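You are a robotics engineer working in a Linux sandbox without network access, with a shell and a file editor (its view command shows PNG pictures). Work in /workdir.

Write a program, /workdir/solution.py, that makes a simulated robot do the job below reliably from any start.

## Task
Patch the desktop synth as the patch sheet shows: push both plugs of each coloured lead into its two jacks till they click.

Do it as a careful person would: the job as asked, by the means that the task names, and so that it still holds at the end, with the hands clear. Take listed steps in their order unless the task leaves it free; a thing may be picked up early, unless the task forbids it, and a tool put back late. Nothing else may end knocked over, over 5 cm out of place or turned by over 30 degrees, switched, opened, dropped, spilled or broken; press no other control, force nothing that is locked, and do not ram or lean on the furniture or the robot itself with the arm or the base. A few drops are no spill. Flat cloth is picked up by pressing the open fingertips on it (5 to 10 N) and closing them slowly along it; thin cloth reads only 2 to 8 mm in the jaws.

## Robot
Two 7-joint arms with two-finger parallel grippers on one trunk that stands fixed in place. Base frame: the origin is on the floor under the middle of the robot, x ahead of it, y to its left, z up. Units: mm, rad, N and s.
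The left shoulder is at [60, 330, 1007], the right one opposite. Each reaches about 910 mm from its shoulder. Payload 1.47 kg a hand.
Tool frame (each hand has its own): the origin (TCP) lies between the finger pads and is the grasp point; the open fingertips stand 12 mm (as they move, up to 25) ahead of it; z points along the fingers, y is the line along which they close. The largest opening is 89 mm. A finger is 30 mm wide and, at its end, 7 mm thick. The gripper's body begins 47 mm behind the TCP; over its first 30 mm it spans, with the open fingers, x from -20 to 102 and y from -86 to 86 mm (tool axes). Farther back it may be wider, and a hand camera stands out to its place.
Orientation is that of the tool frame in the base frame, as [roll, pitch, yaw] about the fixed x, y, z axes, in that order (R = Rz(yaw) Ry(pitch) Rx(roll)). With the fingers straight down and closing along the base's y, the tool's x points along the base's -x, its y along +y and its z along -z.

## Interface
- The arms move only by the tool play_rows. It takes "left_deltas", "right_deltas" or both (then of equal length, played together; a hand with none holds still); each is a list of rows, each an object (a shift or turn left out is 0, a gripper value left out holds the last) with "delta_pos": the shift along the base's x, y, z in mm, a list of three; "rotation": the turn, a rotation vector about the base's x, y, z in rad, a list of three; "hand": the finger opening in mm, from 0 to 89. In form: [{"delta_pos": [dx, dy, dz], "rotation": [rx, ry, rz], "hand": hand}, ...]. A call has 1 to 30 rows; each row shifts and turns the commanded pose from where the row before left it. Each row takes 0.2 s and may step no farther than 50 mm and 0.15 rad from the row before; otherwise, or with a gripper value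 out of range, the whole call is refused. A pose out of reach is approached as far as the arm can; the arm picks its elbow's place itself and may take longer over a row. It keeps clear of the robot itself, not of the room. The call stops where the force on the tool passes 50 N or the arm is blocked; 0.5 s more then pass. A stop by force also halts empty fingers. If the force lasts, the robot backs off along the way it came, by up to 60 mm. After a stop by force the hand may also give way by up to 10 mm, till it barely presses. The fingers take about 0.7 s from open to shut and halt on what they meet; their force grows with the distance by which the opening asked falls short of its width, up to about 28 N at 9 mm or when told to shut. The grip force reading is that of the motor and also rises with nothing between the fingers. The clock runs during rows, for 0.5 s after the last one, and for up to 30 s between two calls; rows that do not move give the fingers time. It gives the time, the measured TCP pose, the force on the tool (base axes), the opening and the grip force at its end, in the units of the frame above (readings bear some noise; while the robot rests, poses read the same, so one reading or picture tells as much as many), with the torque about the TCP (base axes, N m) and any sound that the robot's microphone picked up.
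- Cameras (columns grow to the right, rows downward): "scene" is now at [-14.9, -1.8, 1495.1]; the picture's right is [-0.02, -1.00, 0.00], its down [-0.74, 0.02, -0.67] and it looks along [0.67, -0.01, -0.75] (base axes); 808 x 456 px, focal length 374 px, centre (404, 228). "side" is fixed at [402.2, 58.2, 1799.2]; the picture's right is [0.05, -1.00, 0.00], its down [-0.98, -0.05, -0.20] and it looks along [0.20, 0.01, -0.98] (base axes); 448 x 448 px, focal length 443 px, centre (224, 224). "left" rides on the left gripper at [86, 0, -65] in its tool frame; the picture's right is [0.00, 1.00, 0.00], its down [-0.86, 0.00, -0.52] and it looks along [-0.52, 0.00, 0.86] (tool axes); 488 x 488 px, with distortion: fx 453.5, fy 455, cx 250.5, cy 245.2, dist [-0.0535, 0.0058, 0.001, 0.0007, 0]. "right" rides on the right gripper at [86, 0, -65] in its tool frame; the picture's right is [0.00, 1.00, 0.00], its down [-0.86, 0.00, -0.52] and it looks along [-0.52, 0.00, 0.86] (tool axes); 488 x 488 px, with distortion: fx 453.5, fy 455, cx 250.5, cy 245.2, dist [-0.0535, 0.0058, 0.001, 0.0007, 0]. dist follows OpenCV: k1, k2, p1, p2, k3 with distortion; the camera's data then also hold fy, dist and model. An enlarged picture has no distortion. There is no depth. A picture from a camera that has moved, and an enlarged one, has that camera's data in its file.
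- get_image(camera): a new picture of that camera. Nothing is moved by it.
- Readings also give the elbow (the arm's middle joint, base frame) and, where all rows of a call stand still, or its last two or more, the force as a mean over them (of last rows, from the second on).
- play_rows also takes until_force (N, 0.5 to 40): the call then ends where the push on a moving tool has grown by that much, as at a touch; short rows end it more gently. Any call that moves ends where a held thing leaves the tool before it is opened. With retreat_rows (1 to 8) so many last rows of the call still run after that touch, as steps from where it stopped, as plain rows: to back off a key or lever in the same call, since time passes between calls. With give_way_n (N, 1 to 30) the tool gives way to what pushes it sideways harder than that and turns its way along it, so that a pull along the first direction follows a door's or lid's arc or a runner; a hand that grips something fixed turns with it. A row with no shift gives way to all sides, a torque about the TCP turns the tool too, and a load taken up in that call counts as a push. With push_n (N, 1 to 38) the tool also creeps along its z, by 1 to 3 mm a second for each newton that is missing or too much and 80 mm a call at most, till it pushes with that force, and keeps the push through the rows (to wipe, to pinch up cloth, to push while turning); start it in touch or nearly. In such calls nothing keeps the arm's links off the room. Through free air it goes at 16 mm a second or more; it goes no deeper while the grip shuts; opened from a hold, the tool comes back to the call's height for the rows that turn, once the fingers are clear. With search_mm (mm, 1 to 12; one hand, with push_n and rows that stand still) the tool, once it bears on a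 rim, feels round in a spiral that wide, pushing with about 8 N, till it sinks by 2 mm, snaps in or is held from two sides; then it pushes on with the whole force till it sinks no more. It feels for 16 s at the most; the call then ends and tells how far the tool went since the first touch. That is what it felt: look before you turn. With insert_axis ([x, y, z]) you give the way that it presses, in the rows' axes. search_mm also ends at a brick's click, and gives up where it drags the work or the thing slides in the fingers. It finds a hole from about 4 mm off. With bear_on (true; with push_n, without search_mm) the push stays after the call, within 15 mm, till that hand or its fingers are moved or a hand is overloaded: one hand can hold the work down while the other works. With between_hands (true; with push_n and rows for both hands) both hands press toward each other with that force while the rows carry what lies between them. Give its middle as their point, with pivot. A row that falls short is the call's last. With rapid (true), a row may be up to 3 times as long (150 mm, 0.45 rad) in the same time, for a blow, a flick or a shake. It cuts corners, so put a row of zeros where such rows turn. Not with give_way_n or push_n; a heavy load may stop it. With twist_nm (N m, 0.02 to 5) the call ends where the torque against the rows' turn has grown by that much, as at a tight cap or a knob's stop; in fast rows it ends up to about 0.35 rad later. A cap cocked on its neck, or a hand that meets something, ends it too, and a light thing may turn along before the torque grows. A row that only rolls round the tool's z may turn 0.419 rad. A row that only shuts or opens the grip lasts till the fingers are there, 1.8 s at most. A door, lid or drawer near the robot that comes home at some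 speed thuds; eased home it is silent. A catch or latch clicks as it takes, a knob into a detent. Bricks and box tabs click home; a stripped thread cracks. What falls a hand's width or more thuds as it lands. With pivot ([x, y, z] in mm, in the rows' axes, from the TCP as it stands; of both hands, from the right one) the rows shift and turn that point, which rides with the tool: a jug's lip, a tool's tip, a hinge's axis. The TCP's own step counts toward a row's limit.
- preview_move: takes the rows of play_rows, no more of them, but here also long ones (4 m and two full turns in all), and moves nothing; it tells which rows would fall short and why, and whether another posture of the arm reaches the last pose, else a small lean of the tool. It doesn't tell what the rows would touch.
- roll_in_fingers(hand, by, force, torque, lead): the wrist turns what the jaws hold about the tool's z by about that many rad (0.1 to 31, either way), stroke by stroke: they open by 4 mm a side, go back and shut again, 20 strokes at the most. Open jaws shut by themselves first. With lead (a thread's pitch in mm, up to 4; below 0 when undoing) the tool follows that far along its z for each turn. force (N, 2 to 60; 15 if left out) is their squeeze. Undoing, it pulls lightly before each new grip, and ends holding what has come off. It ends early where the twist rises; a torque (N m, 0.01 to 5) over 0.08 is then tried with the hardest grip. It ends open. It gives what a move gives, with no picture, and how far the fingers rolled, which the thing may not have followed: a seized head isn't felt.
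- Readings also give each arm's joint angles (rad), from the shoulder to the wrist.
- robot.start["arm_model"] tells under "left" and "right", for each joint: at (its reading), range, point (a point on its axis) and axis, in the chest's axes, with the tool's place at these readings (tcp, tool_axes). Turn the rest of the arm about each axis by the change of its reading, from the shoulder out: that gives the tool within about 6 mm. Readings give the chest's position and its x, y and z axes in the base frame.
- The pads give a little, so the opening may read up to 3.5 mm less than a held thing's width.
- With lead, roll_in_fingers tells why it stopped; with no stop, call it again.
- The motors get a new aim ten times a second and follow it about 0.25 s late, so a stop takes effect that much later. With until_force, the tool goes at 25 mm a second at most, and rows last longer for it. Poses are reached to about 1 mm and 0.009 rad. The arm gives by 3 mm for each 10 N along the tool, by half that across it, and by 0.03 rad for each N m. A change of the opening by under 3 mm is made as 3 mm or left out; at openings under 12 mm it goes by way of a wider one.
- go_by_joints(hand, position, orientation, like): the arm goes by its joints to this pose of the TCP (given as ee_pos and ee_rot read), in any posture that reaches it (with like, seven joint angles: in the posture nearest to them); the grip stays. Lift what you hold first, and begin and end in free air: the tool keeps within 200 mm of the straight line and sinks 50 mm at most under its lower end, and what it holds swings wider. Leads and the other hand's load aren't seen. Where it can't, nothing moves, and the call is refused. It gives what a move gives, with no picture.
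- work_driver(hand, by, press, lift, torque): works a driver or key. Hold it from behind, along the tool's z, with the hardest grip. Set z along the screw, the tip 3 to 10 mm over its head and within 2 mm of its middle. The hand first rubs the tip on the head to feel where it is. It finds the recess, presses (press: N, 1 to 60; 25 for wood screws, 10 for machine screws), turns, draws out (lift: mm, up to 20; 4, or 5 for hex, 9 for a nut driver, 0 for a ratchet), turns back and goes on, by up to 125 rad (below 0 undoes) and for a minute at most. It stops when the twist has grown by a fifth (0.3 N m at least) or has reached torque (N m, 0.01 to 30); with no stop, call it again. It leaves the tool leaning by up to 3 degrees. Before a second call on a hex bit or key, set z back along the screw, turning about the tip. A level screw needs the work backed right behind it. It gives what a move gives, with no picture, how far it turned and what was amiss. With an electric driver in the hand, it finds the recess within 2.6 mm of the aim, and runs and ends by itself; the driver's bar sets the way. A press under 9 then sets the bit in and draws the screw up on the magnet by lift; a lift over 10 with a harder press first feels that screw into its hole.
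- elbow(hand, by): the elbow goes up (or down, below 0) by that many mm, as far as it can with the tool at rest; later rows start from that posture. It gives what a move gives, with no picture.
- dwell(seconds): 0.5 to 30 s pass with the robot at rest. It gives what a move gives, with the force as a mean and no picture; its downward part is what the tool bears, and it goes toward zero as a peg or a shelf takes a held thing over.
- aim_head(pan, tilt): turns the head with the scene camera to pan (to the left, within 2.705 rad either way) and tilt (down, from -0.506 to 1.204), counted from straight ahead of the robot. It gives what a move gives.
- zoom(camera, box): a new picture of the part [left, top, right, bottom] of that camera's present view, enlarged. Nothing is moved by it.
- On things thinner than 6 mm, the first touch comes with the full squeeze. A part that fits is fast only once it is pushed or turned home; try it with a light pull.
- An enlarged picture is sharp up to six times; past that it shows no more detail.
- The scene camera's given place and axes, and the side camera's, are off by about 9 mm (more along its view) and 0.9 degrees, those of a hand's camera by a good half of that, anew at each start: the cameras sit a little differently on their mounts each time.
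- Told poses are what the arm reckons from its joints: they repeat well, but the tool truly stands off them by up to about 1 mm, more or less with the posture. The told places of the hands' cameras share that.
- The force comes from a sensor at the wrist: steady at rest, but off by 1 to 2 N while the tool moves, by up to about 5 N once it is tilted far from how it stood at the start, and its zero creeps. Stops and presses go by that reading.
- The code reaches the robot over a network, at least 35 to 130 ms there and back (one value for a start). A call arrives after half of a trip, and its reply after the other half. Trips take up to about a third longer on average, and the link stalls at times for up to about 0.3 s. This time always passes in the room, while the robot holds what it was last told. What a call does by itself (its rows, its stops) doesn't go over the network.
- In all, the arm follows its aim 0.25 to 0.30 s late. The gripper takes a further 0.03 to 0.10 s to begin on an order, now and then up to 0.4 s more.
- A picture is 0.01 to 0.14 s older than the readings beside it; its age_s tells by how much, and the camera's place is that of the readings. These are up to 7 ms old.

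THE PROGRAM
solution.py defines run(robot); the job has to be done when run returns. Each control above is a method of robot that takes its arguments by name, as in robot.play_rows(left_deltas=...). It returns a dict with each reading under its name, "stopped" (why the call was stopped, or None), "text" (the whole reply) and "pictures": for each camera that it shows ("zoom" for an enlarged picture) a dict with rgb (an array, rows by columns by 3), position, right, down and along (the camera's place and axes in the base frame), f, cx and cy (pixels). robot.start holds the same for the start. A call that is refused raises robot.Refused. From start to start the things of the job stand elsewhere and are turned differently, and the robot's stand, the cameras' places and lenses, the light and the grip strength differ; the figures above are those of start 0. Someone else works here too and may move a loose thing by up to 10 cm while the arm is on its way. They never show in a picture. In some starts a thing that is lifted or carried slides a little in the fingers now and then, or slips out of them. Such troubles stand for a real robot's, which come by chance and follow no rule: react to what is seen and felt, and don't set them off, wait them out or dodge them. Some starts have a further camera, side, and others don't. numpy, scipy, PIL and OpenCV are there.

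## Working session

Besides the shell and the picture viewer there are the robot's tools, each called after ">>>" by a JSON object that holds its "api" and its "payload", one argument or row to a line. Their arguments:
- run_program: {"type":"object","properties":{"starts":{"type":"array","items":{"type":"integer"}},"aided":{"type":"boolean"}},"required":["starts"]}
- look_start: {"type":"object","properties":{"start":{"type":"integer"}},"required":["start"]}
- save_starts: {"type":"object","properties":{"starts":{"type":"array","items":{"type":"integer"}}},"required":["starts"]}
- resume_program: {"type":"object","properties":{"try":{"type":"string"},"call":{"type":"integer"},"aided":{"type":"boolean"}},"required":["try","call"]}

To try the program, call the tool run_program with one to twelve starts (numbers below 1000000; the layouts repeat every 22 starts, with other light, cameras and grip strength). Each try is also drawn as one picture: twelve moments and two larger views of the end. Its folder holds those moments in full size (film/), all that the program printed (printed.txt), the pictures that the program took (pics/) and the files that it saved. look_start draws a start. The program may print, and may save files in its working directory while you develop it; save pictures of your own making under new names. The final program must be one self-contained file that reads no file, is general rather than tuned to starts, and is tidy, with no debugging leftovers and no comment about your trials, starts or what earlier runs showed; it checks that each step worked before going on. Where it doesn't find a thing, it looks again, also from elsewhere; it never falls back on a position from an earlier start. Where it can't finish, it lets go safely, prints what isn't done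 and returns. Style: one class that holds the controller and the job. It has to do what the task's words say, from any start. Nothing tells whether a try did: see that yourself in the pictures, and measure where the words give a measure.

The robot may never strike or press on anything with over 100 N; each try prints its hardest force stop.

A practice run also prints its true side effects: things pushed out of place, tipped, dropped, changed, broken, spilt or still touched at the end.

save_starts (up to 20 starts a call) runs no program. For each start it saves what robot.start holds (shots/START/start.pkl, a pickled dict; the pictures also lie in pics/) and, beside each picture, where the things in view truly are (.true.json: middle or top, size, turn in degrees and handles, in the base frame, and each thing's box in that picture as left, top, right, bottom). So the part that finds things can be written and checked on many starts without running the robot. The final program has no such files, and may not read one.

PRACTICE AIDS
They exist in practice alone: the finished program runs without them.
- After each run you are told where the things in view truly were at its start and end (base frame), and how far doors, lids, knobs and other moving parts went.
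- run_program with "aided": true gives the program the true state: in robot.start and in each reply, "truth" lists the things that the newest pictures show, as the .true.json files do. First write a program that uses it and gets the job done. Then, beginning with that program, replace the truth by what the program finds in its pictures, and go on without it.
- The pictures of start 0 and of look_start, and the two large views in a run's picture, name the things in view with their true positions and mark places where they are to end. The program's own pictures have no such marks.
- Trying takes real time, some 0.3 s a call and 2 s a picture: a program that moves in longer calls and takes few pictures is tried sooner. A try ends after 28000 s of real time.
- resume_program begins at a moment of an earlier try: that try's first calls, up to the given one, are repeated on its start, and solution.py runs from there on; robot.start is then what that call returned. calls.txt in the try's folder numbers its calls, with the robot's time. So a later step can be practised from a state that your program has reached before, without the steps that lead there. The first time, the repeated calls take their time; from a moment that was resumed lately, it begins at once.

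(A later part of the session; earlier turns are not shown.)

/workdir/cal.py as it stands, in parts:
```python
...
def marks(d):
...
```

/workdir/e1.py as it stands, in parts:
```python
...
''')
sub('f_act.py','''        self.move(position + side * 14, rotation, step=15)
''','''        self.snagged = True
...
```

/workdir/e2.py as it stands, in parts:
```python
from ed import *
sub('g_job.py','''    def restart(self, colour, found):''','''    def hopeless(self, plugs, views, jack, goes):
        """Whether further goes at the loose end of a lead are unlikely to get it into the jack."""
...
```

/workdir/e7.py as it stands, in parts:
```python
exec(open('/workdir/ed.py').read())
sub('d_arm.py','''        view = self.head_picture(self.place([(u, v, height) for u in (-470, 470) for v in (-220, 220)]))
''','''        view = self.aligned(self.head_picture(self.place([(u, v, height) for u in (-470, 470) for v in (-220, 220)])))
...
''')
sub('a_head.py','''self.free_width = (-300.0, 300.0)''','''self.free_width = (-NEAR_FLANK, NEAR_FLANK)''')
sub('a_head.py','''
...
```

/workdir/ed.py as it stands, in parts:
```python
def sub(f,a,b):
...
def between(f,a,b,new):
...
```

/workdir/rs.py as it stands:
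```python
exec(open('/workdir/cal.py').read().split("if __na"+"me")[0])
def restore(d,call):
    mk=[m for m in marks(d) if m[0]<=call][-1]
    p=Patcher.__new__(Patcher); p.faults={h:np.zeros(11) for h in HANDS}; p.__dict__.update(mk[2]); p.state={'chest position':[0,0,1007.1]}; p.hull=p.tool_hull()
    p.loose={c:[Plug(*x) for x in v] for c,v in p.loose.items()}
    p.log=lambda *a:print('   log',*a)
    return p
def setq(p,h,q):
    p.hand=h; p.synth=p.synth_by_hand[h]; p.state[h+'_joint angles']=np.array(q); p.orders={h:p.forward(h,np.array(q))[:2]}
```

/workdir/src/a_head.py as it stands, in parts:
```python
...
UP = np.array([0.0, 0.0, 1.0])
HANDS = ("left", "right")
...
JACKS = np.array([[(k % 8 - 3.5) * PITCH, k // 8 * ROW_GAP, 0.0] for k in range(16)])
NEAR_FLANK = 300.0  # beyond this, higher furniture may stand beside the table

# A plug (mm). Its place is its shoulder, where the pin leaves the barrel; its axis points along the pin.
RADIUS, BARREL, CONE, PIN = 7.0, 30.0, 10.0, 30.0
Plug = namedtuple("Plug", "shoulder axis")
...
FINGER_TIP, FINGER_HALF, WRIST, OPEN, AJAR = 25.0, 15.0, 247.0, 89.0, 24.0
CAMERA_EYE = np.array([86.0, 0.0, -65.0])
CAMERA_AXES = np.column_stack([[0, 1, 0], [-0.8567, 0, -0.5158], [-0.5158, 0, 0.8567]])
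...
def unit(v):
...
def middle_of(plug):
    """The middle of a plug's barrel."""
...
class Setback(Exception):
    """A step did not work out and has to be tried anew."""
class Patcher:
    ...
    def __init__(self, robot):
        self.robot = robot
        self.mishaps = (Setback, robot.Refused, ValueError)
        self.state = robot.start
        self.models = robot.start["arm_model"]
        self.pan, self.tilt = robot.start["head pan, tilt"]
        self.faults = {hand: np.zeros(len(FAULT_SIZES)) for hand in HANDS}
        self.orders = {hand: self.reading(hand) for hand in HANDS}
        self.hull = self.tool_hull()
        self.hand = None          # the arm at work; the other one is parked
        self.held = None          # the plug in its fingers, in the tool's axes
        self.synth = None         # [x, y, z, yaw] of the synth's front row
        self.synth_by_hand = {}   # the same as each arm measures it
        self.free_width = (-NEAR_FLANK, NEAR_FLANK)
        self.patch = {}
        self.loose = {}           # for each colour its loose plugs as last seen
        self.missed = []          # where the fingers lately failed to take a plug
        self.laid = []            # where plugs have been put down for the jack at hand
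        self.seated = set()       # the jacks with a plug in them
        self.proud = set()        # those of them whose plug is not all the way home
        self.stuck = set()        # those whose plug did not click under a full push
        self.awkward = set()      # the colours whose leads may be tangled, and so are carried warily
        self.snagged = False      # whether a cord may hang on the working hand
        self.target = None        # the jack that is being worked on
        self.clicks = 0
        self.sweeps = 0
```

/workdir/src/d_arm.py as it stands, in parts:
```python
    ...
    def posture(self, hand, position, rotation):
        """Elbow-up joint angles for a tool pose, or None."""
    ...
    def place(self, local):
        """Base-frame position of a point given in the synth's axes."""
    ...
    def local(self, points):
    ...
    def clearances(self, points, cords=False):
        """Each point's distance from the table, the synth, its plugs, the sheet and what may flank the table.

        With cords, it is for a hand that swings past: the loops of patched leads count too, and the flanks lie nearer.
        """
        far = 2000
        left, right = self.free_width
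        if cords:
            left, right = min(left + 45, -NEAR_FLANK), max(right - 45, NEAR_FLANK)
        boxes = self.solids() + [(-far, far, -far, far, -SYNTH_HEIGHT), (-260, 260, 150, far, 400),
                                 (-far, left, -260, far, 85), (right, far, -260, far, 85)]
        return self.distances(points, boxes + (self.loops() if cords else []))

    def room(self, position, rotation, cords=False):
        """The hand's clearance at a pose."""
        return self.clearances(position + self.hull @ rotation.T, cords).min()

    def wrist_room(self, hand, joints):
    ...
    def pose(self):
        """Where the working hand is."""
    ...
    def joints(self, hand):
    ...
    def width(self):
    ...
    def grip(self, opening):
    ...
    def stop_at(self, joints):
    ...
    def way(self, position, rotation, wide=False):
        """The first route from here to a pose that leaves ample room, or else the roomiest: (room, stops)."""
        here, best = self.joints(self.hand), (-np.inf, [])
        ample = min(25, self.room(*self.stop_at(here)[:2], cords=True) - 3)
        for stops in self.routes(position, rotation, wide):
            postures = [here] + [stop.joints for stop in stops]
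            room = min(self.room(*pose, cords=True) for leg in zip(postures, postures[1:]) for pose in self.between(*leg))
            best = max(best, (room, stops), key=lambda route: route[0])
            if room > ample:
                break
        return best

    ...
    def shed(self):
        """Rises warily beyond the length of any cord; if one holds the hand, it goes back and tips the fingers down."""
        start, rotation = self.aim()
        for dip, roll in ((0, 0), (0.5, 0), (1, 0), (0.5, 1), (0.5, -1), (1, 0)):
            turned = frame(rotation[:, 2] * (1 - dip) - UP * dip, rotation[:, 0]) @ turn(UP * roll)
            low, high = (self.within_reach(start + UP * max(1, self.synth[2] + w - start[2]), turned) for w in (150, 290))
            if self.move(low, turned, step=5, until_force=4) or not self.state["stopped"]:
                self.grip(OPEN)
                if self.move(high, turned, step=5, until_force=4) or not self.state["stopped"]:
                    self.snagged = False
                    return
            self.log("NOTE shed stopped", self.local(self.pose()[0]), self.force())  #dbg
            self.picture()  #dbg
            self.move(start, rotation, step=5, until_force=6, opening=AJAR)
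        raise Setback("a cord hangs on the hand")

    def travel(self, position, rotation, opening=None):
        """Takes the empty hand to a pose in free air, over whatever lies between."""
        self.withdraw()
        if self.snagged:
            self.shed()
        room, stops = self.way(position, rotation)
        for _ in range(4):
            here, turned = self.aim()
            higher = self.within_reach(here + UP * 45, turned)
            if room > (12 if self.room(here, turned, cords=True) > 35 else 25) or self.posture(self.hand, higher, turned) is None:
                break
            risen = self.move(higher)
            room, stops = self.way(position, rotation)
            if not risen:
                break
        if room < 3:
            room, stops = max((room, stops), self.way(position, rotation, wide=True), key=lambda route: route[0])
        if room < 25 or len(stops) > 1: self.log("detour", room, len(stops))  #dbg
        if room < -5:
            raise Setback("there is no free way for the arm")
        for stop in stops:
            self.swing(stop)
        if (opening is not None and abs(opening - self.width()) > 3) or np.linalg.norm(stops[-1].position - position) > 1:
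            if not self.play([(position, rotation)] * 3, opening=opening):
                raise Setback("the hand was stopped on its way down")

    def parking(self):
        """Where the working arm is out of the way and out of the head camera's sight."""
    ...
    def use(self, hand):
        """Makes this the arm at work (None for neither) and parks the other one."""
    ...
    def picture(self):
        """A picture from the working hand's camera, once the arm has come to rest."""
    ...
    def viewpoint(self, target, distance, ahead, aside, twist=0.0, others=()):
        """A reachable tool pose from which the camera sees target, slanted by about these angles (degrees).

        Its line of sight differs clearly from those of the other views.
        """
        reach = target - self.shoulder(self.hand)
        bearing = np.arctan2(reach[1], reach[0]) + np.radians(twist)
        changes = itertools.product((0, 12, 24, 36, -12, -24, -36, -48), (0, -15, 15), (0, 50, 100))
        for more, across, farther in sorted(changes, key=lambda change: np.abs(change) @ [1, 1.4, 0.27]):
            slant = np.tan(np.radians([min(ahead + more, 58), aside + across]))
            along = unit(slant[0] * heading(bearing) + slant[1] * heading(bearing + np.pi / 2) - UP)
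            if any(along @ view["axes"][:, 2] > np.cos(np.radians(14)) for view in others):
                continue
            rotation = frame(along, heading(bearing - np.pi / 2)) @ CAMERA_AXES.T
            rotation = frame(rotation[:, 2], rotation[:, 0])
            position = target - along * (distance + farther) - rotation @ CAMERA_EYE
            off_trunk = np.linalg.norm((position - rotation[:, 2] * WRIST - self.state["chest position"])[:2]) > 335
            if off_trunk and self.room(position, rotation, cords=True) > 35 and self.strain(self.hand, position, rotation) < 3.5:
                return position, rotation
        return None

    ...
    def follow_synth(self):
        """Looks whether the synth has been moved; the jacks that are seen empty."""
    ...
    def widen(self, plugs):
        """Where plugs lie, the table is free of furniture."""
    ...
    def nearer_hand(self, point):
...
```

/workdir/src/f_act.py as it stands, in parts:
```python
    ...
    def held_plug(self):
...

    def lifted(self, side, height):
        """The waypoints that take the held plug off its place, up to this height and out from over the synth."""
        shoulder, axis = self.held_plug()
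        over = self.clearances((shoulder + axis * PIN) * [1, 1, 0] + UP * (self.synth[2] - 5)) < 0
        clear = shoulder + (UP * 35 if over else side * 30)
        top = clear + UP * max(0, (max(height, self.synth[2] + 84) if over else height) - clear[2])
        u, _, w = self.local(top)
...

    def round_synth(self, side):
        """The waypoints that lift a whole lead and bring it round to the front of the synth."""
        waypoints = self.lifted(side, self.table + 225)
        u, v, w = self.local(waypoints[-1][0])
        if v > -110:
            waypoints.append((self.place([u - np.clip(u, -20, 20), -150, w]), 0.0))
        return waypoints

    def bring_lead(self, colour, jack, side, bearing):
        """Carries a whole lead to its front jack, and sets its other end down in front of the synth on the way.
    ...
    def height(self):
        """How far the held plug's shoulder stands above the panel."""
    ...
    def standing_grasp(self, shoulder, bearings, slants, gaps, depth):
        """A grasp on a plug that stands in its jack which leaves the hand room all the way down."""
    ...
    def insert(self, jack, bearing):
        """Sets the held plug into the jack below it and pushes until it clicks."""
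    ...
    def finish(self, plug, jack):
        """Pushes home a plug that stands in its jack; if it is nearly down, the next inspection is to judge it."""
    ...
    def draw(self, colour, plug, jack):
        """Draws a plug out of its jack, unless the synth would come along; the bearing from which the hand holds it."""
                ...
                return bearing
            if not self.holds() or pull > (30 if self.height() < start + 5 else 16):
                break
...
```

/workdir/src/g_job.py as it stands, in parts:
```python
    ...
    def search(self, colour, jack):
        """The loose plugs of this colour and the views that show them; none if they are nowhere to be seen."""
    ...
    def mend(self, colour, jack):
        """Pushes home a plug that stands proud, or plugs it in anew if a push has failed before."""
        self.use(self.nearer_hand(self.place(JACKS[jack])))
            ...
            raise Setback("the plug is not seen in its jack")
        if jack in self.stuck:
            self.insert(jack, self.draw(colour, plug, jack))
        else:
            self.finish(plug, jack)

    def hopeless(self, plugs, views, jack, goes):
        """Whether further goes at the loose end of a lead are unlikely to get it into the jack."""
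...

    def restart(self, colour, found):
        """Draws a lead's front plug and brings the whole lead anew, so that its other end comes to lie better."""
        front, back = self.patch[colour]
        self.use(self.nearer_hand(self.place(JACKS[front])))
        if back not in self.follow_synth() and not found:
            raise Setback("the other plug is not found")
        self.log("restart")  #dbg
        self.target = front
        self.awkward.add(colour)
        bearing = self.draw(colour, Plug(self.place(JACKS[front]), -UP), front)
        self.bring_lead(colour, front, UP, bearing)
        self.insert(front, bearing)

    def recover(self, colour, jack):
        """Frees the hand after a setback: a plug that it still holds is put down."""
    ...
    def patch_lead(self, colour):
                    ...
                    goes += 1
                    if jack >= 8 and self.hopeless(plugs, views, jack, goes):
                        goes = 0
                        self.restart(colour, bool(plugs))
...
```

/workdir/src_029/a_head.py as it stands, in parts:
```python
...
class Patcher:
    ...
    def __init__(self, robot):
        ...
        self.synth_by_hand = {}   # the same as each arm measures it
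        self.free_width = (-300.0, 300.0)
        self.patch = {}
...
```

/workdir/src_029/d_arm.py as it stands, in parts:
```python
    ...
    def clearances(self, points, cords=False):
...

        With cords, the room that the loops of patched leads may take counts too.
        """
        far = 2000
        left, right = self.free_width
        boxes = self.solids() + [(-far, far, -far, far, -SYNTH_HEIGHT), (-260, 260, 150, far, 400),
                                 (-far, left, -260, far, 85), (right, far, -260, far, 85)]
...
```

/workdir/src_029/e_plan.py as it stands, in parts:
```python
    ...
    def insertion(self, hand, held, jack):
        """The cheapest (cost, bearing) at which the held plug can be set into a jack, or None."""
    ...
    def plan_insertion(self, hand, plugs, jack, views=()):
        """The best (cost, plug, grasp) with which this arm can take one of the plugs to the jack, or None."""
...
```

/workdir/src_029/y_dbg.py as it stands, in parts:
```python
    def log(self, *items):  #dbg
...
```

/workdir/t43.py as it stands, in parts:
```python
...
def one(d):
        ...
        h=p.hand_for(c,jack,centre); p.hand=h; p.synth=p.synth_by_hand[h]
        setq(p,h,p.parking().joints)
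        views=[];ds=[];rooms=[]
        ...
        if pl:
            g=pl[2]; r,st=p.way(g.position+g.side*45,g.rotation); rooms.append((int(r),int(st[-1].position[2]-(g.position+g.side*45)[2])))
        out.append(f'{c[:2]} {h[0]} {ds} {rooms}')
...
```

```bash
cd /workdir; cat > e8.py <<'E'
exec(open('/workdir/ed.py').read())
sub('d_arm.py','''        With cords, it is for a hand that swings past: the loops of patched leads count too, and the flanks lie nearer.
        """
        far = 2000
        left, right = self.free_width
        if cords:
            left, right = min(left + 45, -NEAR_FLANK), max(right - 45, NEAR_FLANK)
''','''        With cords, the room that the loops of patched leads may take counts too.
        """
        far = 2000
        left, right = self.free_width
''')
sub('a_head.py','''self.free_width = (-NEAR_FLANK, NEAR_FLANK)''','''self.free_width = (-300.0, 300.0)''')
sub('a_head.py','''NEAR_FLANK = 300.0  # beyond this, higher furniture may stand beside the table
''','')
sub('a_head.py','''CAMERA_EYE = ''','''SPREAD = np.array([(x, y * side, z) for y, z in ((52, 12), (72, -20), (86, -47), (86, -77))  # the open fingers
                   for x in (-15, 15) for side in (-1, 1)])
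CAMERA_EYE = ''')
sub('d_arm.py','''    def room(self, position, rotation, cords=False):
        """The hand's clearance at a pose."""
        return self.clearances(position + self.hull @ rotation.T, cords).min()
''','''    def room(self, position, rotation):
        """The hand's clearance at a pose."""
        return self.clearances(position + self.hull @ rotation.T).min()

    def berth(self, position, rotation, opening):
        """The clearance of a hand that swings past with this opening; the cords count too."""
        hull = np.vstack([self.hull, SPREAD]) if opening > AJAR + 6 else self.hull
        return self.clearances(position + hull @ rotation.T, cords=True).min()
''')
sub('d_arm.py','''        here, best = self.joints(self.hand), (-np.inf, [])
        ample = min(25, self.room(*self.stop_at(here)[:2], cords=True) - 3)
''','''        here, opening, best = self.joints(self.hand), self.width(), (-np.inf, [])
        ample = min(25, self.berth(*self.stop_at(here)[:2], opening) - 3)
''')
sub('d_arm.py','''min(self.room(*pose, cords=True) for leg''','''min(self.berth(*pose, opening) for leg''')
sub('d_arm.py','''            self.shed()
        room, stops = self.way(position, rotation)
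''','''            self.shed()
        if opening is not None and opening < self.width() - 30:
            self.grip(opening)
        room, stops = self.way(position, rotation)
''')
sub('d_arm.py','''            if room > (12 if self.room(here, turned, cords=True) > 35 else 25) or self.posture(self.hand, higher, turned) is None:
''','''            enough = 12 if self.berth(here, turned, self.width()) > 28 else 25
            if room > enough or self.posture(self.hand, higher, turned) is None:
''')
sub('d_arm.py','''self.room(position, rotation, cords=True) > 35 and''','''self.berth(position, rotation, OPEN) > 28 and''')
E
python3 e8.py; ./build.sh; grep -n "cords=True" src/*.py
sed -i 's/        setq(p,h,p.parking().joints)/        setq(p,h,p.parking().joints); p.state[h+"_width"]=89/; s/            g=pl\[2\]; r,st/            p.state[h+"_width"]=24; g=pl[2]; r,st/' t43.py; time python3 t43.py
```

```text
src/d_arm.py:115:        return self.clearances(position + hull @ rotation.T, cords=True).min()
[0, 1, 2, 3, 4, 5, 6, 7, 8, 9, 10, 11, 12, 13, 14, 15, 16, 17, 18, 19, 20, 21]
start66 or l [234, 335, 335] [156, 28, 39] | pi r [335, 235, 234] [46, 35, 32, (51, 190)] | re r [235, 235, 235] [50, 32, 34, (1, 0)] | bl l [285, 235, 235] [160, 27, 26]
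start67 or l [235, 335, 284] [39, 25, 37, (26, 40)] | pi r [334, 235, 285] [46, 37, 36, (27, 190)] | re r [235, 235, 235] [50, 27, 31, (11, 0)] | bl l [234, 285, 235] [164, 32, 32, (32, 40)]
start68 or l [235, 334, 285] [39, 26, 37, (25, 0)] | pi r [335, 235, 234] [47, 39, 29, (28, 130)] | re r [235, 235, 234] [53, 38, 25, (20, 190)] | bl l [235, 235, 234] [55, 33, 33, (32, 190)]
start69 or l [235, 335, 335] [40, 26, 43, (41, 190)] | pi r [334, 235, 235] [46, 34, 29] | re r [235, 235, 234] [32, 32, 58, (39, 0)] | bl l [235, 285, 234] [166, 34, 35, (30, 190)]
start70 or l [235, 335, 284] [43, 26, 36, (45, 80)] | pi r [335, 235, 235] [47, 37, 26, (-21, 190)] | re r [235, 235, 235] [40, 39, 40, (28, 0)] | bl l [285, 285, 235] [156, 28, 35, (32, 130)]
start71 or l [235, 335, 284] [44, 36, 35, (28, 40)] | pi r [335, 235, 235] [47, 40, 41, (48, 190)] | re r [235, 235, 235] [46, 32, 35, (5, 190)] | bl l [235, 235, 335] [57, 32, 31, (13, 0)]
start28 or l [234, 334, 285] [50, 33, 35, (30, 0)] | pi r [335, 235, 235] [48, 25, 32, (-14, 0)] | re r [335, 235, 285] [46, 31, 35] | bl l [234, 235, 235] [165, 28, 26]
_start7 or l [235, 334, 285] [37, 31, 35, (47, 80)] | pi r [285, 235, 234] [44, 28, 30] | re r [234, 235, 235] [103, 25, 30, (3, 0)] | bl l [234, 285, 234] [166, 32, 33]
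_start8 or l [234, 335, 285] [52, 45, 35, (28, 40)] | pi r [335, 235, 234] [47, 40, 31, (10, 0)] | re r [235, 235, 235] [45, 29, 29] | bl l [235, 285, 234] [56, 29, 27]
_start9 or l [284, 334, 334] [28, 29, 33] | pi l [235, 235, 285] [32, 32, 29] | re l [235, 235, 285] [29, 35, 28] | bl l [285, 334, 334] [25, 37, 33]
start10 or l [285, 335, 284] [39, 35, 34, (27, 40)] | pi r [235, 235, 285] [46, 27, 37] | re r [235, 235, 234] [150, 26, 38, (10, 0)] | bl l [234, 235, 234] [164, 33, 30, (28, 0)]
start11 or l [235, 335, 335] [38, 26, 42, (6, 40)] | pi r [335, 235, 234] [47, 38, 41, (7, 190)] | re r [235, 235, 234] [49, 29, 32, (0, 0)] | bl l [234, 285, 234] [166, 34, 28, (6, 40)]
start12 or l [234, 335, 285] [49, 25, 35, (46, 80)] | pi r [335, 235, 235] [48, 28, 37, (3, 40)] | re r [235, 235, 234] [50, 31, 32, (8, 0)] | bl l [235, 235, 234] [160, 32, 30]
start35 or l [235, 335, 334] [40, 26, 42, (45, 190)] | pi r [335, 235, 235] [47, 33, 38] | re r [235, 235, 285] [25, 31, 34, (27, 130)] | bl l [234, 285, 234] [163, 25, 28, (5, 0)]
start80 or l [235, 335, 335] [155, 25, 42, (33, 190)] | pi r [335, 235, 285] [46, 39, 35, (31, 190)] | re r [235, 235, 234] [48, 33, 36, (8, 80)] | bl l [235, 235, 234] [63, 34, 31]
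start15 or l [285, 334, 285] [38, 34, 33, (41, 80)] | pi r [234, 235, 285] [64, 29, 39] | re r [234, 235, 235] [151, 26, 36, (10, 0)] | bl l [235, 285, 285] [58, 36, 29]
start82 or l [235, 335, 335] [39, 26, 42, (27, 130)] | pi r [335, 235, 235] [47, 33, 29] | re r [235, 235, 235] [44, 30, 34, (1, 190)] | bl l [235, 235, 234] [168, 28, 28, (25, 130)]
start83 or l [235, 335, 285] [46, 26, 36, (28, 40)] | pi r [335, 235, 234] [48, 41, 28, (-17, 0)] | re r [235, 235, 235] [49, 28, 29, (-23, 0)] | bl l [235, 235, 234] [45, 27, 29]
start84 or l [235, 335, 335] [29, 30, 39] | pi r [334, 235, 234] [46, 36, 30, (-1, 40)] | re r [334, 235, 285] [47, 31, 35] | bl l [235, 234, 334] [41, 39, 25, (33, 0)]
start85 or l [285, 335, 335] [148, 30, 41] | pi r [285, 235, 235] [40, 28, 42, (26, 80)] | re r [234, 235, 235] [155, 26, 34, (20, 190)] | bl l [235, 335, 284] [43, 30, 41, (47, 80)]
start42 or l [235, 335, 335] [38, 25, 42, (28, 130)] | pi r [335, 235, 235] [48, 28, 57, (25, 130)] | re r [234, 235, 234] [150, 30, 35, (5, 0)] | bl l [285, 235, 235] [154, 25, 25]
start87 or l [234, 335, 284] [48, 42, 34, (43, 80)] | pi r [335, 235, 235] [46, 39, 32, (13, 80)] | re r [235, 235, 285] [27, 31, 35] | bl l [235, 285, 235] [46, 29, 29]
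real	0m49.372s
user	1m37.339s
sys	0m0.277s
```

```bash
cd /workdir; cat > t44.py <<'E'
# dry run of looks and pre-grasp travels at every mark of some tries
exec(open('/workdir/rs.py').read())
np.set_printoptions(precision=0,suppress=True,linewidth=200)
from multiprocessing import Pool
def mock(p):
    def setp(pos,rot,q=None):
        q=p.posture(p.hand,pos,rot) if q is None else q
        if q is not None: p.state[p.hand+'_joint angles']=q
        p.orders[p.hand]=(pos,rot)
    def play(path,step=40,opening=None,**k):
        setp(*path[-1])
        if opening is not None: p.state[p.hand+'_width']=opening
        return True
    p.play=play; p.swing=lambda s: setp(*s); p.aim=lambda: p.orders[p.hand]; p.pose=p.aim
    p.grip=lambda o: p.state.__setitem__(p.hand+'_width',o); p.snagged=False
    p.rooms=[]; way=p.way
    def w(*a,**k):
        r=way(*a,**k); p.last=r[0] if not k else max(p.last,r[0]); return r
    p.way=w; p.log=lambda *a:None
def one(d):
    out=[]; txt=open(d+'/log.txt').read().splitlines()
    mks=marks(d)
    for mk,nxt in zip(mks,mks[1:]):
        c,jack=mk[1]
        if c=='inspection': continue
        p=restore(d,mk[0]); mock(p)
        if jack in p.proud: continue
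        plugs=[]
        for l in txt:
            m=re.search(r'#(\d+) confirmed (\w+) [\d.]+ \[(.*?)\] \[(.*?)\]',l)
            if m and mk[0]<int(m[1])<nxt[0]: plugs.append((m[1],np.array(m[3].split(),float),unit(np.array(m[4].split(),float))))
        if not plugs: continue
        hs=[re.search(r'#(\d+) plan (\w+)',l) for l in txt]; hs=[m[2] for m in hs if m and mk[0]<int(m[1])<nxt[0]]
        if not hs: continue
        h=hs[0]; p.hand=h; p.synth=p.synth_by_hand[h]
        plugs=[Plug(p.place(s),a) for n,s,a in plugs if n==plugs[-1][0]][:2]
        p.free_width=(-300,300); [p.widen(v) for v in p.loose.values() if v]; p.widen(plugs)
        setq(p,h,p.parking().joints); p.state[h+'_width']=89
        centre=np.mean([middle_of(x) for x in plugs],0); views=[]; rooms=[]
        for a,s in ((24, 14), (6, -14), (30, -16), (10, 18)):
            v=p.viewpoint(centre,235,a,s,others=views)
            if v is None: continue
            try: p.travel(*v,opening=OPEN)
            except Setback: rooms.append('X'); continue
            views.append({'axes':v[1]@CAMERA_AXES}); rooms.append(int(p.last))
            if len(views)==3: break
        pl=p.plan_insertion(h,plugs,jack)
        if pl:
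            g=pl[2]
            try: p.travel(g.position+g.side*45,g.rotation,opening=g.opening); rooms.append(int(p.last))
            except Setback: rooms.append('XX')
        out.append((c[:2],jack,len(views),rooms))
    bad=[o for o in out if o[2]<3 or any(isinstance(r,str) or r<8 for r in o[3])]
    return d[-11:],len(out),bad
ds={}
for d in sorted(glob.glob('runs/026_*'))+sorted(glob.glob('runs/029_*')): ds[d]=d
with Pool(os.cpu_count()) as pool:
    for r in pool.map(one,sorted(ds)): print(*r)
E
nproc; time python3 t44.py
```

```text
2
026_start27 17 []
026_start28 16 []
026_start29 17 []
026_start30 16 []
026_start31 19 []
026_start32 15 []
026_start33 14 []
026_start34 15 []
026_start35 26 []
026_start37 16 []
026_start39 46 []
026_start42 15 []
029_start66 15 []
029_start67 14 []
029_start68 8 []
029_start69 15 []
029_start70 14 []
029_start71 14 []
029_start80 15 []
029_start82 15 []
029_start83 30 []
029_start84 27 []
029_start85 15 []
029_start87 15 []
real	1m55.709s
user	3m32.163s
sys	0m0.156s
```

```bash
cd /workdir; cat > e9.py <<'E'
exec(open('/workdir/ed.py').read())
sub('f_act.py','''        u, v, w = self.local(waypoints[-1][0])
        if v > -110:
            waypoints.append(''','''        u, v, w = self.local(waypoints[-1][0])
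        if v > -110 and not self.over_synth():
            waypoints.append(''')
sub('f_act.py','''    def lifted(self, side, height):
        """The waypoints that take the held plug off its place, up to this height and out from over the synth."""
        shoulder, axis = self.held_plug()
        over = self.clearances((shoulder + axis * PIN) * [1, 1, 0] + UP * (self.synth[2] - 5)) < 0
''','''    def over_synth(self):
        shoulder, axis = self.held_plug()
        return self.clearances((shoulder + axis * PIN) * [1, 1, 0] + UP * (self.synth[2] - 5)) < 0

    def lifted(self, side, height):
        """The waypoints that take the held plug off its place, up to this height and out from over the synth."""
        shoulder, over = self.held_plug().shoulder, self.over_synth()
''')
sub('f_act.py','''pull > (30 if self.height() < start + 5 else 16)''','''pull > (30 if self.height() < start + 5 else 23)''')
between('g_job.py','    def hopeless(','    def recover(','''    def restart(self, colour, found):
        """The last resort: draws a lead's front plug and brings the whole lead anew, so that its other end lies better."""
        front, back = self.patch[colour]
        self.use(self.nearer_hand(self.place(JACKS[front])))
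        if back not in self.follow_synth() and not found:
            raise Setback("the other plug is not found")
        self.log("restart")  #dbg
        self.target = front
        self.awkward.add(colour)
        bearing = self.draw(colour, Plug(self.place(JACKS[front]), -UP), front)
        self.bring_lead(colour, front, UP, bearing)
        self.insert(front, bearing)

''')
sub('g_job.py','''                    if jack >= 8 and self.hopeless(plugs, views, jack, goes):
''','''                    hopeless = not plugs or (goes > 6 and not any(self.plan_insertion(hand, plugs, jack, views) for hand in HANDS))
                    if jack >= 8 and hopeless:
''')
E
python3 e9.py; ./build.sh
cat > t45.py <<'E'
exec(open('/workdir/t44.py').read().split("def one(")[0])
def one(d):
    out=[]
    for mk in marks(d):
        c,jack=mk[1]
        if c=='inspection' or jack<8: continue
        p=restore(d,mk[0]); mock(p); p.awkward=set()
        front=p.patch[c][0]
        if front not in p.seated or any(o[0]==c[:2] for o in out): continue
        h=p.nearer_hand(p.place(JACKS[front])); p.hand=h; p.synth=p.synth_by_hand[h]; p.target=front
        setq(p,h,p.parking().joints)
        try: g,b=p.standing_grasp(p.place(JACKS[front]),p.bearing(h,front)+np.radians([0,-20,20,-45,45]),(60,50,42,35,70),(5,9),15)
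        except Setback: out.append((c[:2],'nograsp')); continue
        p.held=g.held; p.seated.discard(front); p.holds=lambda:True
        p.play([(g.position+UP*50,g.rotation)])
        res=[]; play=p.play
        def pl(path,**k):
            qs=[p.posture(h,*x) for x in path]
            res.append((sum(q is None for q in qs),round(max([q[3] for q in qs if q is not None] or [9]),1),int(min(p.room(*x) for x in path))))
            return play(path)
        p.play=pl
        try: p.bring_lead(c,front,UP,b)
        except Setback as e: res.append(str(e))
        out.append((c[:2],res[0] if len(res)==2 and res[1][0]==0 else res))
    return d[-11:],out
with Pool(2) as pool:
    for r in pool.map(one,sorted(glob.glob('runs/029_*'))+sorted(glob.glob('runs/026_*'))): print(r[0],str(r[1]).replace('np.float64','').replace("'",''))
E
time python3 t45.py
```

```text
029_start66 [(gr, (3, (2.4), 74)), (ye, (0, (2.5), 74)), (pu, (1, (2.5), 70)), (bl, (0, (2.5), 59)), (pi, (3, (2.4), 41)), (re, (0, (2.5), 41)), (or, (0, (2.5), 41))]
029_start67 [(gr, (1, (2.3), 74)), (pu, (0, (2.5), 69)), (ye, (0, (2.4), 74)), (or, (0, (2.5), 41)), (re, (2, (2.5), 41)), (bl, (1, (2.2), 41)), (pi, (1, (2.6), 41))]
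029_start68 [(ye, (1, (2.6), 74)), (gr, (0, (2.3), 74)), (pu, (0, (2.5), 69)), (bl, (3, (2.3), 58))]
029_start69 [(pu, (0, (2.5), 74)), (gr, (0, (2.5), 57)), (re, (2, (2.4), 74)), (ye, (0, (2.5), 41)), (bl, (3, (2.2), 41)), (or, (0, (2.5), 41)), (pi, (0, (2.6), 41))]
029_start70 [(pu, (0, (2.5), 74)), (gr, (3, (2.2), 57)), (ye, (0, (2.5), 74)), (or, (0, (2.5), 41)), (re, (1, (2.4), 41)), (pi, (2, (2.4), 41)), (bl, (1, (2.5), 41))]
029_start71 [(pu, (0, (2.5), 74)), (ye, (1, (2.6), 74)), (gr, (0, (2.5), 57)), (pi, (0, (2.5), 41)), (bl, (4, (2.3), 58)), (re, (3, (2.4), 41)), (or, (0, (2.6), 41))]
029_start80 [(pu, (0, (2.5), 74)), (gr, (3, (2.4), 57)), (ye, (0, (2.5), 74)), (re, (2, (2.4), 41)), (pi, (2, (2.5), 41)), (bl, (2, (2.3), 41)), (or, (0, (2.6), 41))]
029_start82 [(pu, (0, (2.6), 74)), (gr, (0, (2.6), 57)), (ye, (1, (2.6), 74)), (re, (3, (2.3), 41)), (bl, (3, (2.3), 41)), (or, (0, (2.5), 41)), (pi, (0, (2.5), 41))]
029_start83 [(pu, (0, (2.7), 74)), (ye, (3, (2.3), 74)), (gr, (0, (2.6), 57)), (re, (3, (2.3), 41)), (or, (3, (2.5), 41)), (pi, (0, (2.6), 41)), (bl, (0, (2.6), 41))]
029_start84 [(gr, (0, (2.2), 74)), (ye, (0, (2.5), 74)), (pu, (0, (2.5), 69)), (bl, (3, (2.2), 58)), (re, (2, (2.4), 41)), (pi, (0, (2.4), 41)), (or, (0, (2.5), 41))]
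029_start85 [(pu, (0, (2.6), 74)), (ye, (1, (2.2), 74)), (re, (1, (2.2), 41)), (gr, (0, (2.4), 57)), (pi, (0, (2.5), 41)), (bl, (1, (2.3), 41)), (or, (1, (2.5), 41))]
029_start87 [(ye, (1, (2.3), 74)), (gr, (0, (2.5), 74)), (pu, (0, (2.6), 69)), (or, (0, (2.5), 41)), (pi, (0, (2.5), 41)), (re, (3, (2.3), 41)), (bl, (3, (2.3), 41))]
026_start27 [(pu, (0, (2.5), 74)), (ye, (1, (2.6), 74)), (gr, (0, (2.5), 57)), (or, (0, (2.6), 41)), (pi, (0, (2.5), 41)), (bl, (4, (2.3), 58)), (re, (3, (2.4), 41))]
026_start28 [(gr, (0, (2.5), 74)), (pu, (0, (2.6), 68)), (or, (3, (2.5), 74)), (ye, (3, (2.2), 41)), (bl, (2, (2.4), 59)), (pi, (0, (2.6), 41)), (re, (2, (2.2), 41))]
026_start29 [(pu, (0, (2.7), 74)), (gr, (0, (2.6), 57)), (or, (1, (2.3), 74)), (re, (3, (2.3), 65)), (bl, (3, (2.5), 41)), (ye, (4, (2.3), 41)), (pi, (0, (2.6), 41))]
026_start30 [(pu, (0, (2.6), 74)), (gr, (0, (2.5), 57)), (ye, (0, (2.4), 74)), (or, (0, (2.4), 41)), (bl, (3, (2.4), 58)), (pi, (0, (2.6), 41)), (re, (4, (2.2), 41))]
026_start31 [(pu, (0, (2.4), 74)), (ye, (0, (2.9), 74)), (gr, [(4, (2.7), 54), the end of the way is out of reach]), (pi, (0, (2.3), 40)), (bl, [(4, (2.8), 57), the end of the way is out of reach]), (or, (0, (2.9), 43)), (re, [(4, (2.9), 41), the end of the way is out of reach])]
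026_start32 [(pu, (0, (2.6), 74)), (ye, (1, (2.4), 74)), (gr, (0, (2.6), 58)), (re, (0, (2.5), 41)), (bl, (0, (2.5), 41)), (or, (1, (2.3), 41)), (pi, (0, (2.6), 41))]
026_start33 [(pu, (0, (2.6), 74)), (ye, (2, (2.5), 74)), (gr, (0, (2.5), 57)), (bl, (3, (2.3), 58)), (re, (3, (2.3), 41)), (or, (0, (2.5), 41)), (pi, (0, (2.5), 41))]
026_start34 [(pu, (0, (2.6), 74)), (ye, (4, (2.2), 71)), (gr, (0, (2.6), 58)), (pi, (0, (2.6), 41)), (re, (1, (2.5), 41)), (or, (4, (2.4), 41)), (bl, (0, (2.6), 41))]
026_start35 [(pu, (0, (2.5), 74)), (gr, (3, (2.3), 57)), (ye, (0, (2.5), 74)), (or, (0, (2.6), 41)), (re, (2, (2.6), 41)), (pi, (1, (2.6), 41)), (bl, (3, (2.4), 41))]
026_start37 [(pu, (0, (2.6), 74)), (gr, (0, (2.6), 58)), (ye, (1, (2.4), 74)), (re, (0, (2.5), 41)), (or, (2, (2.3), 41)), (bl, (0, (2.5), 41)), (pi, (0, (2.6), 41))]
026_start39 [(pu, (0, (2.7), 74)), (ye, (3, (2.4), 74)), (gr, (0, (2.6), 57)), (re, (3, (2.3), 41)), (or, (3, (2.5), 41)), (pi, (0, (2.6), 41)), (bl, (0, (2.6), 41))]
026_start42 [(pu, (0, (2.7), 74)), (ye, (3, (2.4), 74)), (gr, (0, (2.6), 58)), (pi, (0, (2.7), 41)), (re, (3, (2.5), 41)), (bl, (1, (2.6), 41)), (or, (3, (2.4), 41))]
real	0m19.582s
user	0m36.828s
sys	0m0.114s
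```

```bash
cd /workdir; cat > e10.py <<'E'
exec(open('/workdir/ed.py').read())
between('f_act.py','    def round_synth(','    def bring_lead(','''    def round_synth(self, side):
        """The waypoints that lift a whole lead and bring it round to the front of the synth.

        Coming from a jack, the hand turns early, or the arm would fold up.
        """
        waypoints = self.lifted(side, self.table + 225)
        if self.over_synth():
            return [(point, share) for (point, _), share in zip(waypoints, (0.0, 0.6, 0.9))]
        u, v, w = self.local(waypoints[-1][0])
        if v > -110:
            waypoints.append((self.place([u - np.clip(u, -20, 20), -150, w]), 0.0))
        return waypoints

''')
E
python3 e10.py; ./build.sh; python3 t45.py | cut -c1-220
```

```text
029_start66 [(gr, (0, (2.2), 74)), (ye, (0, (2.3), 74)), (pu, (0, (2.3), 70)), (bl, (0, (2.1), 59)), (pi, (0, (2.3), 41)), (re, (0, (2.3), 41)), (or, (0, (2.4), 41))]
029_start67 [(gr, (0, (2.2), 74)), (pu, (0, (2.3), 69)), (ye, (0, (2.3), 74)), (or, (0, (2.3), 41)), (re, (0, (2.3), 41)), (bl, (0, (2.1), 41)), (pi, (0, (2.3), 41))]
029_start68 [(ye, (0, (2.3), 74)), (gr, (0, (2.1), 74)), (pu, (0, (2.3), 69)), (bl, (0, (2.1), 58))]
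029_start69 [(pu, (0, (2.3), 74)), (gr, (0, (2.2), 57)), (re, (0, (2.3), 74)), (ye, (0, (2.3), 41)), (bl, (0, (2.1), 41)), (or, (0, (2.3), 41)), (pi, (0, (2.3), 41))]
029_start70 [(pu, (0, (2.3), 74)), (gr, (0, (2.2), 57)), (ye, (0, (2.3), 74)), (or, (0, (2.4), 41)), (re, (0, (2.3), 41)), (pi, (0, (2.3), 41)), (bl, (0, (2.2), 41))]
029_start71 [(pu, (0, (2.3), 74)), (ye, (0, (2.4), 74)), (gr, (0, (2.2), 57)), (pi, (0, (2.3), 41)), (bl, (0, (2.2), 58)), (re, (0, (2.4), 41)), (or, (0, (2.4), 41))]
029_start80 [(pu, (0, (2.4), 74)), (gr, (0, (2.2), 57)), (ye, (0, (2.3), 74)), (re, (0, (2.3), 41)), (pi, (0, (2.3), 41)), (bl, (0, (2.2), 41)), (or, (0, (2.4), 41))]
029_start82 [(pu, (0, (2.4), 74)), (gr, (0, (2.3), 57)), (ye, (0, (2.3), 74)), (re, (0, (2.3), 41)), (bl, (0, (2.3), 41)), (or, (0, (2.3), 41)), (pi, (0, (2.4), 41))]
029_start83 [(pu, (0, (2.5), 74)), (ye, (0, (2.2), 74)), (gr, (0, (2.4), 57)), (re, (0, (2.2), 41)), (or, (0, (2.3), 41)), (pi, (0, (2.5), 41)), (bl, (0, (2.5), 41))]
029_start84 [(gr, (0, (2.1), 74)), (ye, (0, (2.3), 74)), (pu, (0, (2.3), 69)), (bl, (0, (2.1), 58)), (re, (0, (2.3), 41)), (pi, (0, (2.3), 41)), (or, (0, (2.3), 41))]
029_start85 [(pu, (0, (2.4), 74)), (ye, (0, (2.1), 74)), (re, (0, (2.1), 41)), (gr, (0, (2.3), 57)), (pi, (0, (2.3), 41)), (bl, (0, (2.3), 41)), (or, (0, (2.2), 41))]
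029_start87 [(ye, (0, (2.1), 74)), (gr, (0, (2.3), 74)), (pu, (0, (2.4), 69)), (or, (0, (2.2), 41)), (pi, (0, (2.4), 41)), (re, (0, (2.1), 41)), (bl, (0, (2.3), 41))]
026_start27 [(pu, (0, (2.3), 74)), (ye, (0, (2.4), 74)), (gr, (0, (2.2), 57)), (or, (0, (2.4), 41)), (pi, (0, (2.3), 41)), (bl, (0, (2.2), 58)), (re, (0, (2.4), 41))]
026_start28 [(gr, (0, (2.3), 74)), (pu, (0, (2.4), 68)), (or, (0, (2.2), 74)), (ye, (0, (2.2), 41)), (bl, (0, (2.3), 59)), (pi, (0, (2.4), 41)), (re, (0, (2.1), 41))]
026_start29 [(pu, (0, (2.5), 74)), (gr, (0, (2.4), 57)), (or, (0, (2.2), 74)), (re, (0, (2.2), 65)), (bl, (0, (2.4), 41)), (ye, (0, (2.3), 41)), (pi, (0, (2.5), 41))]
026_start30 [(pu, (0, (2.5), 74)), (gr, (0, (2.4), 57)), (ye, (0, (2.1), 74)), (or, (0, (2.2), 41)), (bl, (0, (2.4), 58)), (pi, (0, (2.5), 41)), (re, (0, (2.1), 41))]
026_start31 [(pu, (0, (2.4), 74)), (ye, (0, (2.8), 74)), (gr, [(2, (2.7), 16), the end of the way is out of reach]), (pi, (0, (2.3), 40)), (bl, [(2, (2.4), 15), the end of the way is out of reach]), (or, (0, (2.8), 43)),
026_start32 [(pu, (0, (2.4), 74)), (ye, (0, (2.4), 74)), (gr, (0, (2.4), 58)), (re, (0, (2.4), 41)), (bl, (0, (2.4), 41)), (or, (0, (2.3), 41)), (pi, (0, (2.4), 41))]
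026_start33 [(pu, (0, (2.4), 74)), (ye, (0, (2.3), 74)), (gr, (0, (2.3), 57)), (bl, (0, (2.3), 58)), (re, (0, (2.3), 41)), (or, (0, (2.3), 41)), (pi, (0, (2.4), 41))]
026_start34 [(pu, (0, (2.4), 74)), (ye, (0, (2.2), 74)), (gr, (0, (2.4), 58)), (pi, (0, (2.4), 41)), (re, (0, (2.2), 41)), (or, (0, (2.3), 41)), (bl, (0, (2.4), 41))]
026_start35 [(pu, (0, (2.3), 74)), (gr, (0, (2.2), 57)), (ye, (0, (2.4), 74)), (or, (0, (2.4), 41)), (re, (0, (2.4), 41)), (pi, (0, (2.3), 41)), (bl, (0, (2.2), 41))]
026_start37 [(pu, (0, (2.4), 74)), (gr, (0, (2.4), 58)), (ye, (0, (2.4), 74)), (re, (0, (2.4), 41)), (or, (0, (2.3), 41)), (bl, (0, (2.4), 41)), (pi, (0, (2.4), 41))]
026_start39 [(pu, (0, (2.5), 74)), (ye, (0, (2.2), 74)), (gr, (0, (2.4), 57)), (re, (0, (2.2), 41)), (or, (0, (2.3), 41)), (pi, (0, (2.5), 41)), (bl, (0, (2.5), 41))]
026_start42 [(pu, (0, (2.5), 74)), (ye, (0, (2.4), 74)), (gr, (0, (2.5), 58)), (pi, (0, (2.5), 41)), (re, (0, (2.3), 41)), (bl, (0, (2.5), 41)), (or, (0, (2.2), 41))]
```

```bash
cd /workdir; cat > e11.py <<'E'
exec(open('/workdir/ed.py').read())
sub('g_job.py','''        self.bring_lead(colour, front, UP, bearing)
        self.insert(front, bearing)
''','''        insertion = self.insertion(self.hand, self.held, front)
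        if insertion is not None:
            bearing = insertion[1]
            self.bring_lead(colour, front, UP, bearing)
        self.insert(front, bearing)
''')
sub('g_job.py','''        if jack in self.stuck:
            self.insert(jack, self.draw(colour, plug, jack))
        else:
            self.finish(plug, jack)
''','''        if jack not in self.stuck:
            self.finish(plug, jack)
        elif plug.shoulder[2] - self.synth[2] < 1.0:
            self.proud.remove(jack)
        else:
            self.insert(jack, self.draw(colour, plug, jack))
''')
sub('g_job.py','''or plugs it in anew if a push has failed before."""''','''or plugs it in anew if it still does after a full push."""''')
sub('g_job.py','''                    hopeless = not plugs or (goes > 6 and not any(self.plan_insertion(hand, plugs, jack, views) for hand in HANDS))
                    if jack >= 8 and hopeless:
''','''                    hopeless = goes > 6 and not any(self.plan_insertion(hand, plugs, jack, views) for hand in HANDS)
                    if jack >= 8 and (hopeless or not plugs):
''')
s=open('/workdir/src/f_act.py').read().replace("self.picture()  #dbg","self.robot.get_image(camera=self.hand)  #dbg"); open('/workdir/src/f_act.py','w').write(s)
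s=open('/workdir/src/d_arm.py').read().replace("self.picture()  #dbg","self.robot.get_image(camera=self.hand)  #dbg"); open('/workdir/src/d_arm.py','w').write(s)
E
python3 e11.py; ./build.sh; grep -h " mend \| inspect " runs/031_*/log.txt runs/029_*/log.txt runs/026_*/log.txt runs/030_*/log.txt | grep mend | cut -c1-120 | head -50; python3 seq.py runs/029_start83 runs/029_start84 runs/026_start39 runs/031_start39 runs/031_start83 | cut -c1-900
```

```text
 2412.3 #1589 mend 1.0 [-0.08  0.44  4.2 ] False
 2465.2 #1629 mend 1.0 [ 0.04  0.24 -0.88] True
 2512.9 #1666 mend 1.0 [ 0.06 -0.12  7.74] False
 2567.3 #1707 mend 1.0 [ 0.04  0.11 -1.17] True
 2614.7 #1744 mend 1.0 [-0.2   0.14  7.31] False
 2668.3 #1785 mend 1.0 [-0.07 -0.01 -1.31] True
 2714.9 #1821 mend 0.99 [-0.08  0.44  3.92] False
 2767.8 #1861 mend 0.99 [-0.12  0.48 11.47] False
 2824.0 #1903 mend 1.0 [-0.15  0.34 -1.01] True
 2928.9 #1991 mend 1.0 [-0.06  0.13  7.46] False
 2980.5 #2031 mend 1.0 [-0.29  0.11 -1.11] True
 3028.0 #2068 mend 1.0 [-0.15  0.07  2.99] False
 2398.3 #1533 mend 0.99 [-0.24  0.2   4.51] False
 2451.2 #1573 mend 1.0 [-0.09  0.21 -0.82] True
 2500.0 #1609 mend 0.98 [-0.33  0.64  5.09] False
 2552.0 #1648 mend 1.0 [-0.07  0.33 -0.8 ] True
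 2600.3 #1685 mend 1.0 [-0.14  0.58  8.07] False
 2655.1 #1726 mend 1.0 [-0.1   0.43 -1.05] True
 2703.4 #1762 mend 1.0 [-0.3   0.08  8.07] False
 2756.6 #1803 mend 1.0 [-0.09  0.34 -0.82] True
 2805.6 #1841 mend 1.0 [-0.12  0.6   5.18] False
 2858.3 #1881 mend 1.0 [-0.15  0.34 -0.85] True
 2964.6 #1957 mend 0.82 [-0.28  0.43  4.98] False
 3026.2 #1997 mend 0.87 [-0.27  0.45 -0.55] True
 3084.3 #2037 mend 0.82 [-0.15  0.31  3.48] False
 2554.4 #1666 mend 1.0 [0.01 0.08 3.67] False
  699.1 #443 mend 0.0 [ 0. -0. -2.] True
 2900.1 #1875 mend 0.94 [0.1  0.21 4.01] False
 2956.2 #1915 mend 0.99 [ 0.17  0.53 -0.84] True
 3010.1 #1954 mend 0.99 [0.34 0.58 7.01] False
 3067.0 #1995 mend 1.0 [ 0.1   0.33 -0.51] True
 3119.2 #2033 mend 0.97 [-0.1   0.45  6.06] False
 3175.7 #2074 mend 1.0 [ 0.21  0.43 -0.59] True
 3229.6 #2113 mend 0.97 [0.14 0.85 4.26] False
 3285.0 #2153 mend 1.0 [ 0.18  0.6  -0.92] True
 3339.3 #2192 mend 0.97 [-0.05  0.84  5.45] False
 3395.2 #2232 mend 1.0 [ 0.14  0.59 -0.79] True
 3453.0 #2271 mend 0.98 [0.05 0.22 3.16] False
 3768.1 #2490 mend 0.96 [0.07 0.51 5.47] False
 3826.1 #2531 mend 1.0 [ 0.13  0.68 -0.77] True
 3881.5 #2570 mend 1.0 [0.05 0.61 5.97] False
 3939.8 #2610 mend 0.99 [ 0.14  0.59 -0.96] True
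 3994.4 #2649 mend 0.98 [0.25 0.79 3.47] False
 2814.8 #1795 mend -0.03 [ 0. -0.  6.] True
 3065.9 #1958 mend 1.0 [-0.2   0.39  5.37] False
 3117.1 #1997 mend 1.0 [ 0.02  0.25 -0.66] True
 3166.7 #2035 mend 0.99 [-0.29  0.67  3.08] False
 3224.2 #2074 mend 0.98 [0.35 0.13 7.41] False
 3283.9 #2113 mend 1.0 [ 0.05  0.26 -1.8 ] True
 3338.3 #2149 mend 0.93 [0.35 0.3  5.99] False
029_start83 pink 15 r:D X(plug did not cli) mend! X(plug did not cli) mend! X(plug did not cli) mend!
029_start83 blue 14 r:S drag r:S X(fingers did not ) r:S drag r:S X(fingers did not ) r:S drag r:S lean r:S lean r:D X(fingers did not ) r:S lean r:S lean r:D X(plug did not cli) mend! X(plug is not seen) r:S lean r:S X(fingers met some) r:S X(fingers did not ) r:S X(fingers met 
029_start84 pink 15 r:S X(is no place to p) r:S X(is no place to p) r:S X(is no place to p) r:S X(is no place to p) r:S X(is no place to p) r:S X(is no place to p) r:S X(is no place to p) r:S X(is no place to p) r:S X(is no place to p) r:S lean r:D
026_start39 blue 14 r:S drag r:S flat r:S flat r:S flat r:S lean r:S flat r:S flat r:S flat r:S flat r:S flat r:S flat r:S flat r:S flat r:S flat r:S flat r:S flat r:S flat r:S flat r:S flat r:S flat r:S flat r:S flat r:S flat r:S flat r:S flat r:S flat r:S flat r:S flat r:S flat
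031_start39 purple 13 X(plug does not co) r:D
031_start39 orange 9 X(plug does not co) l:D
031_start39 blue 14 r:S drag r:S drag r:S lean r:S lean r:D X(plug did not cli) mend! X(plug is not seen) r:S lean r:D
031_start83 orange 9 X(lead caught on s) flat flat l:S lean l:D
Counter({('back', 'simple'): 26, ('front', 'simple'): 25, ('front', 'other'): 10, ('back', 'other'): 8})
```

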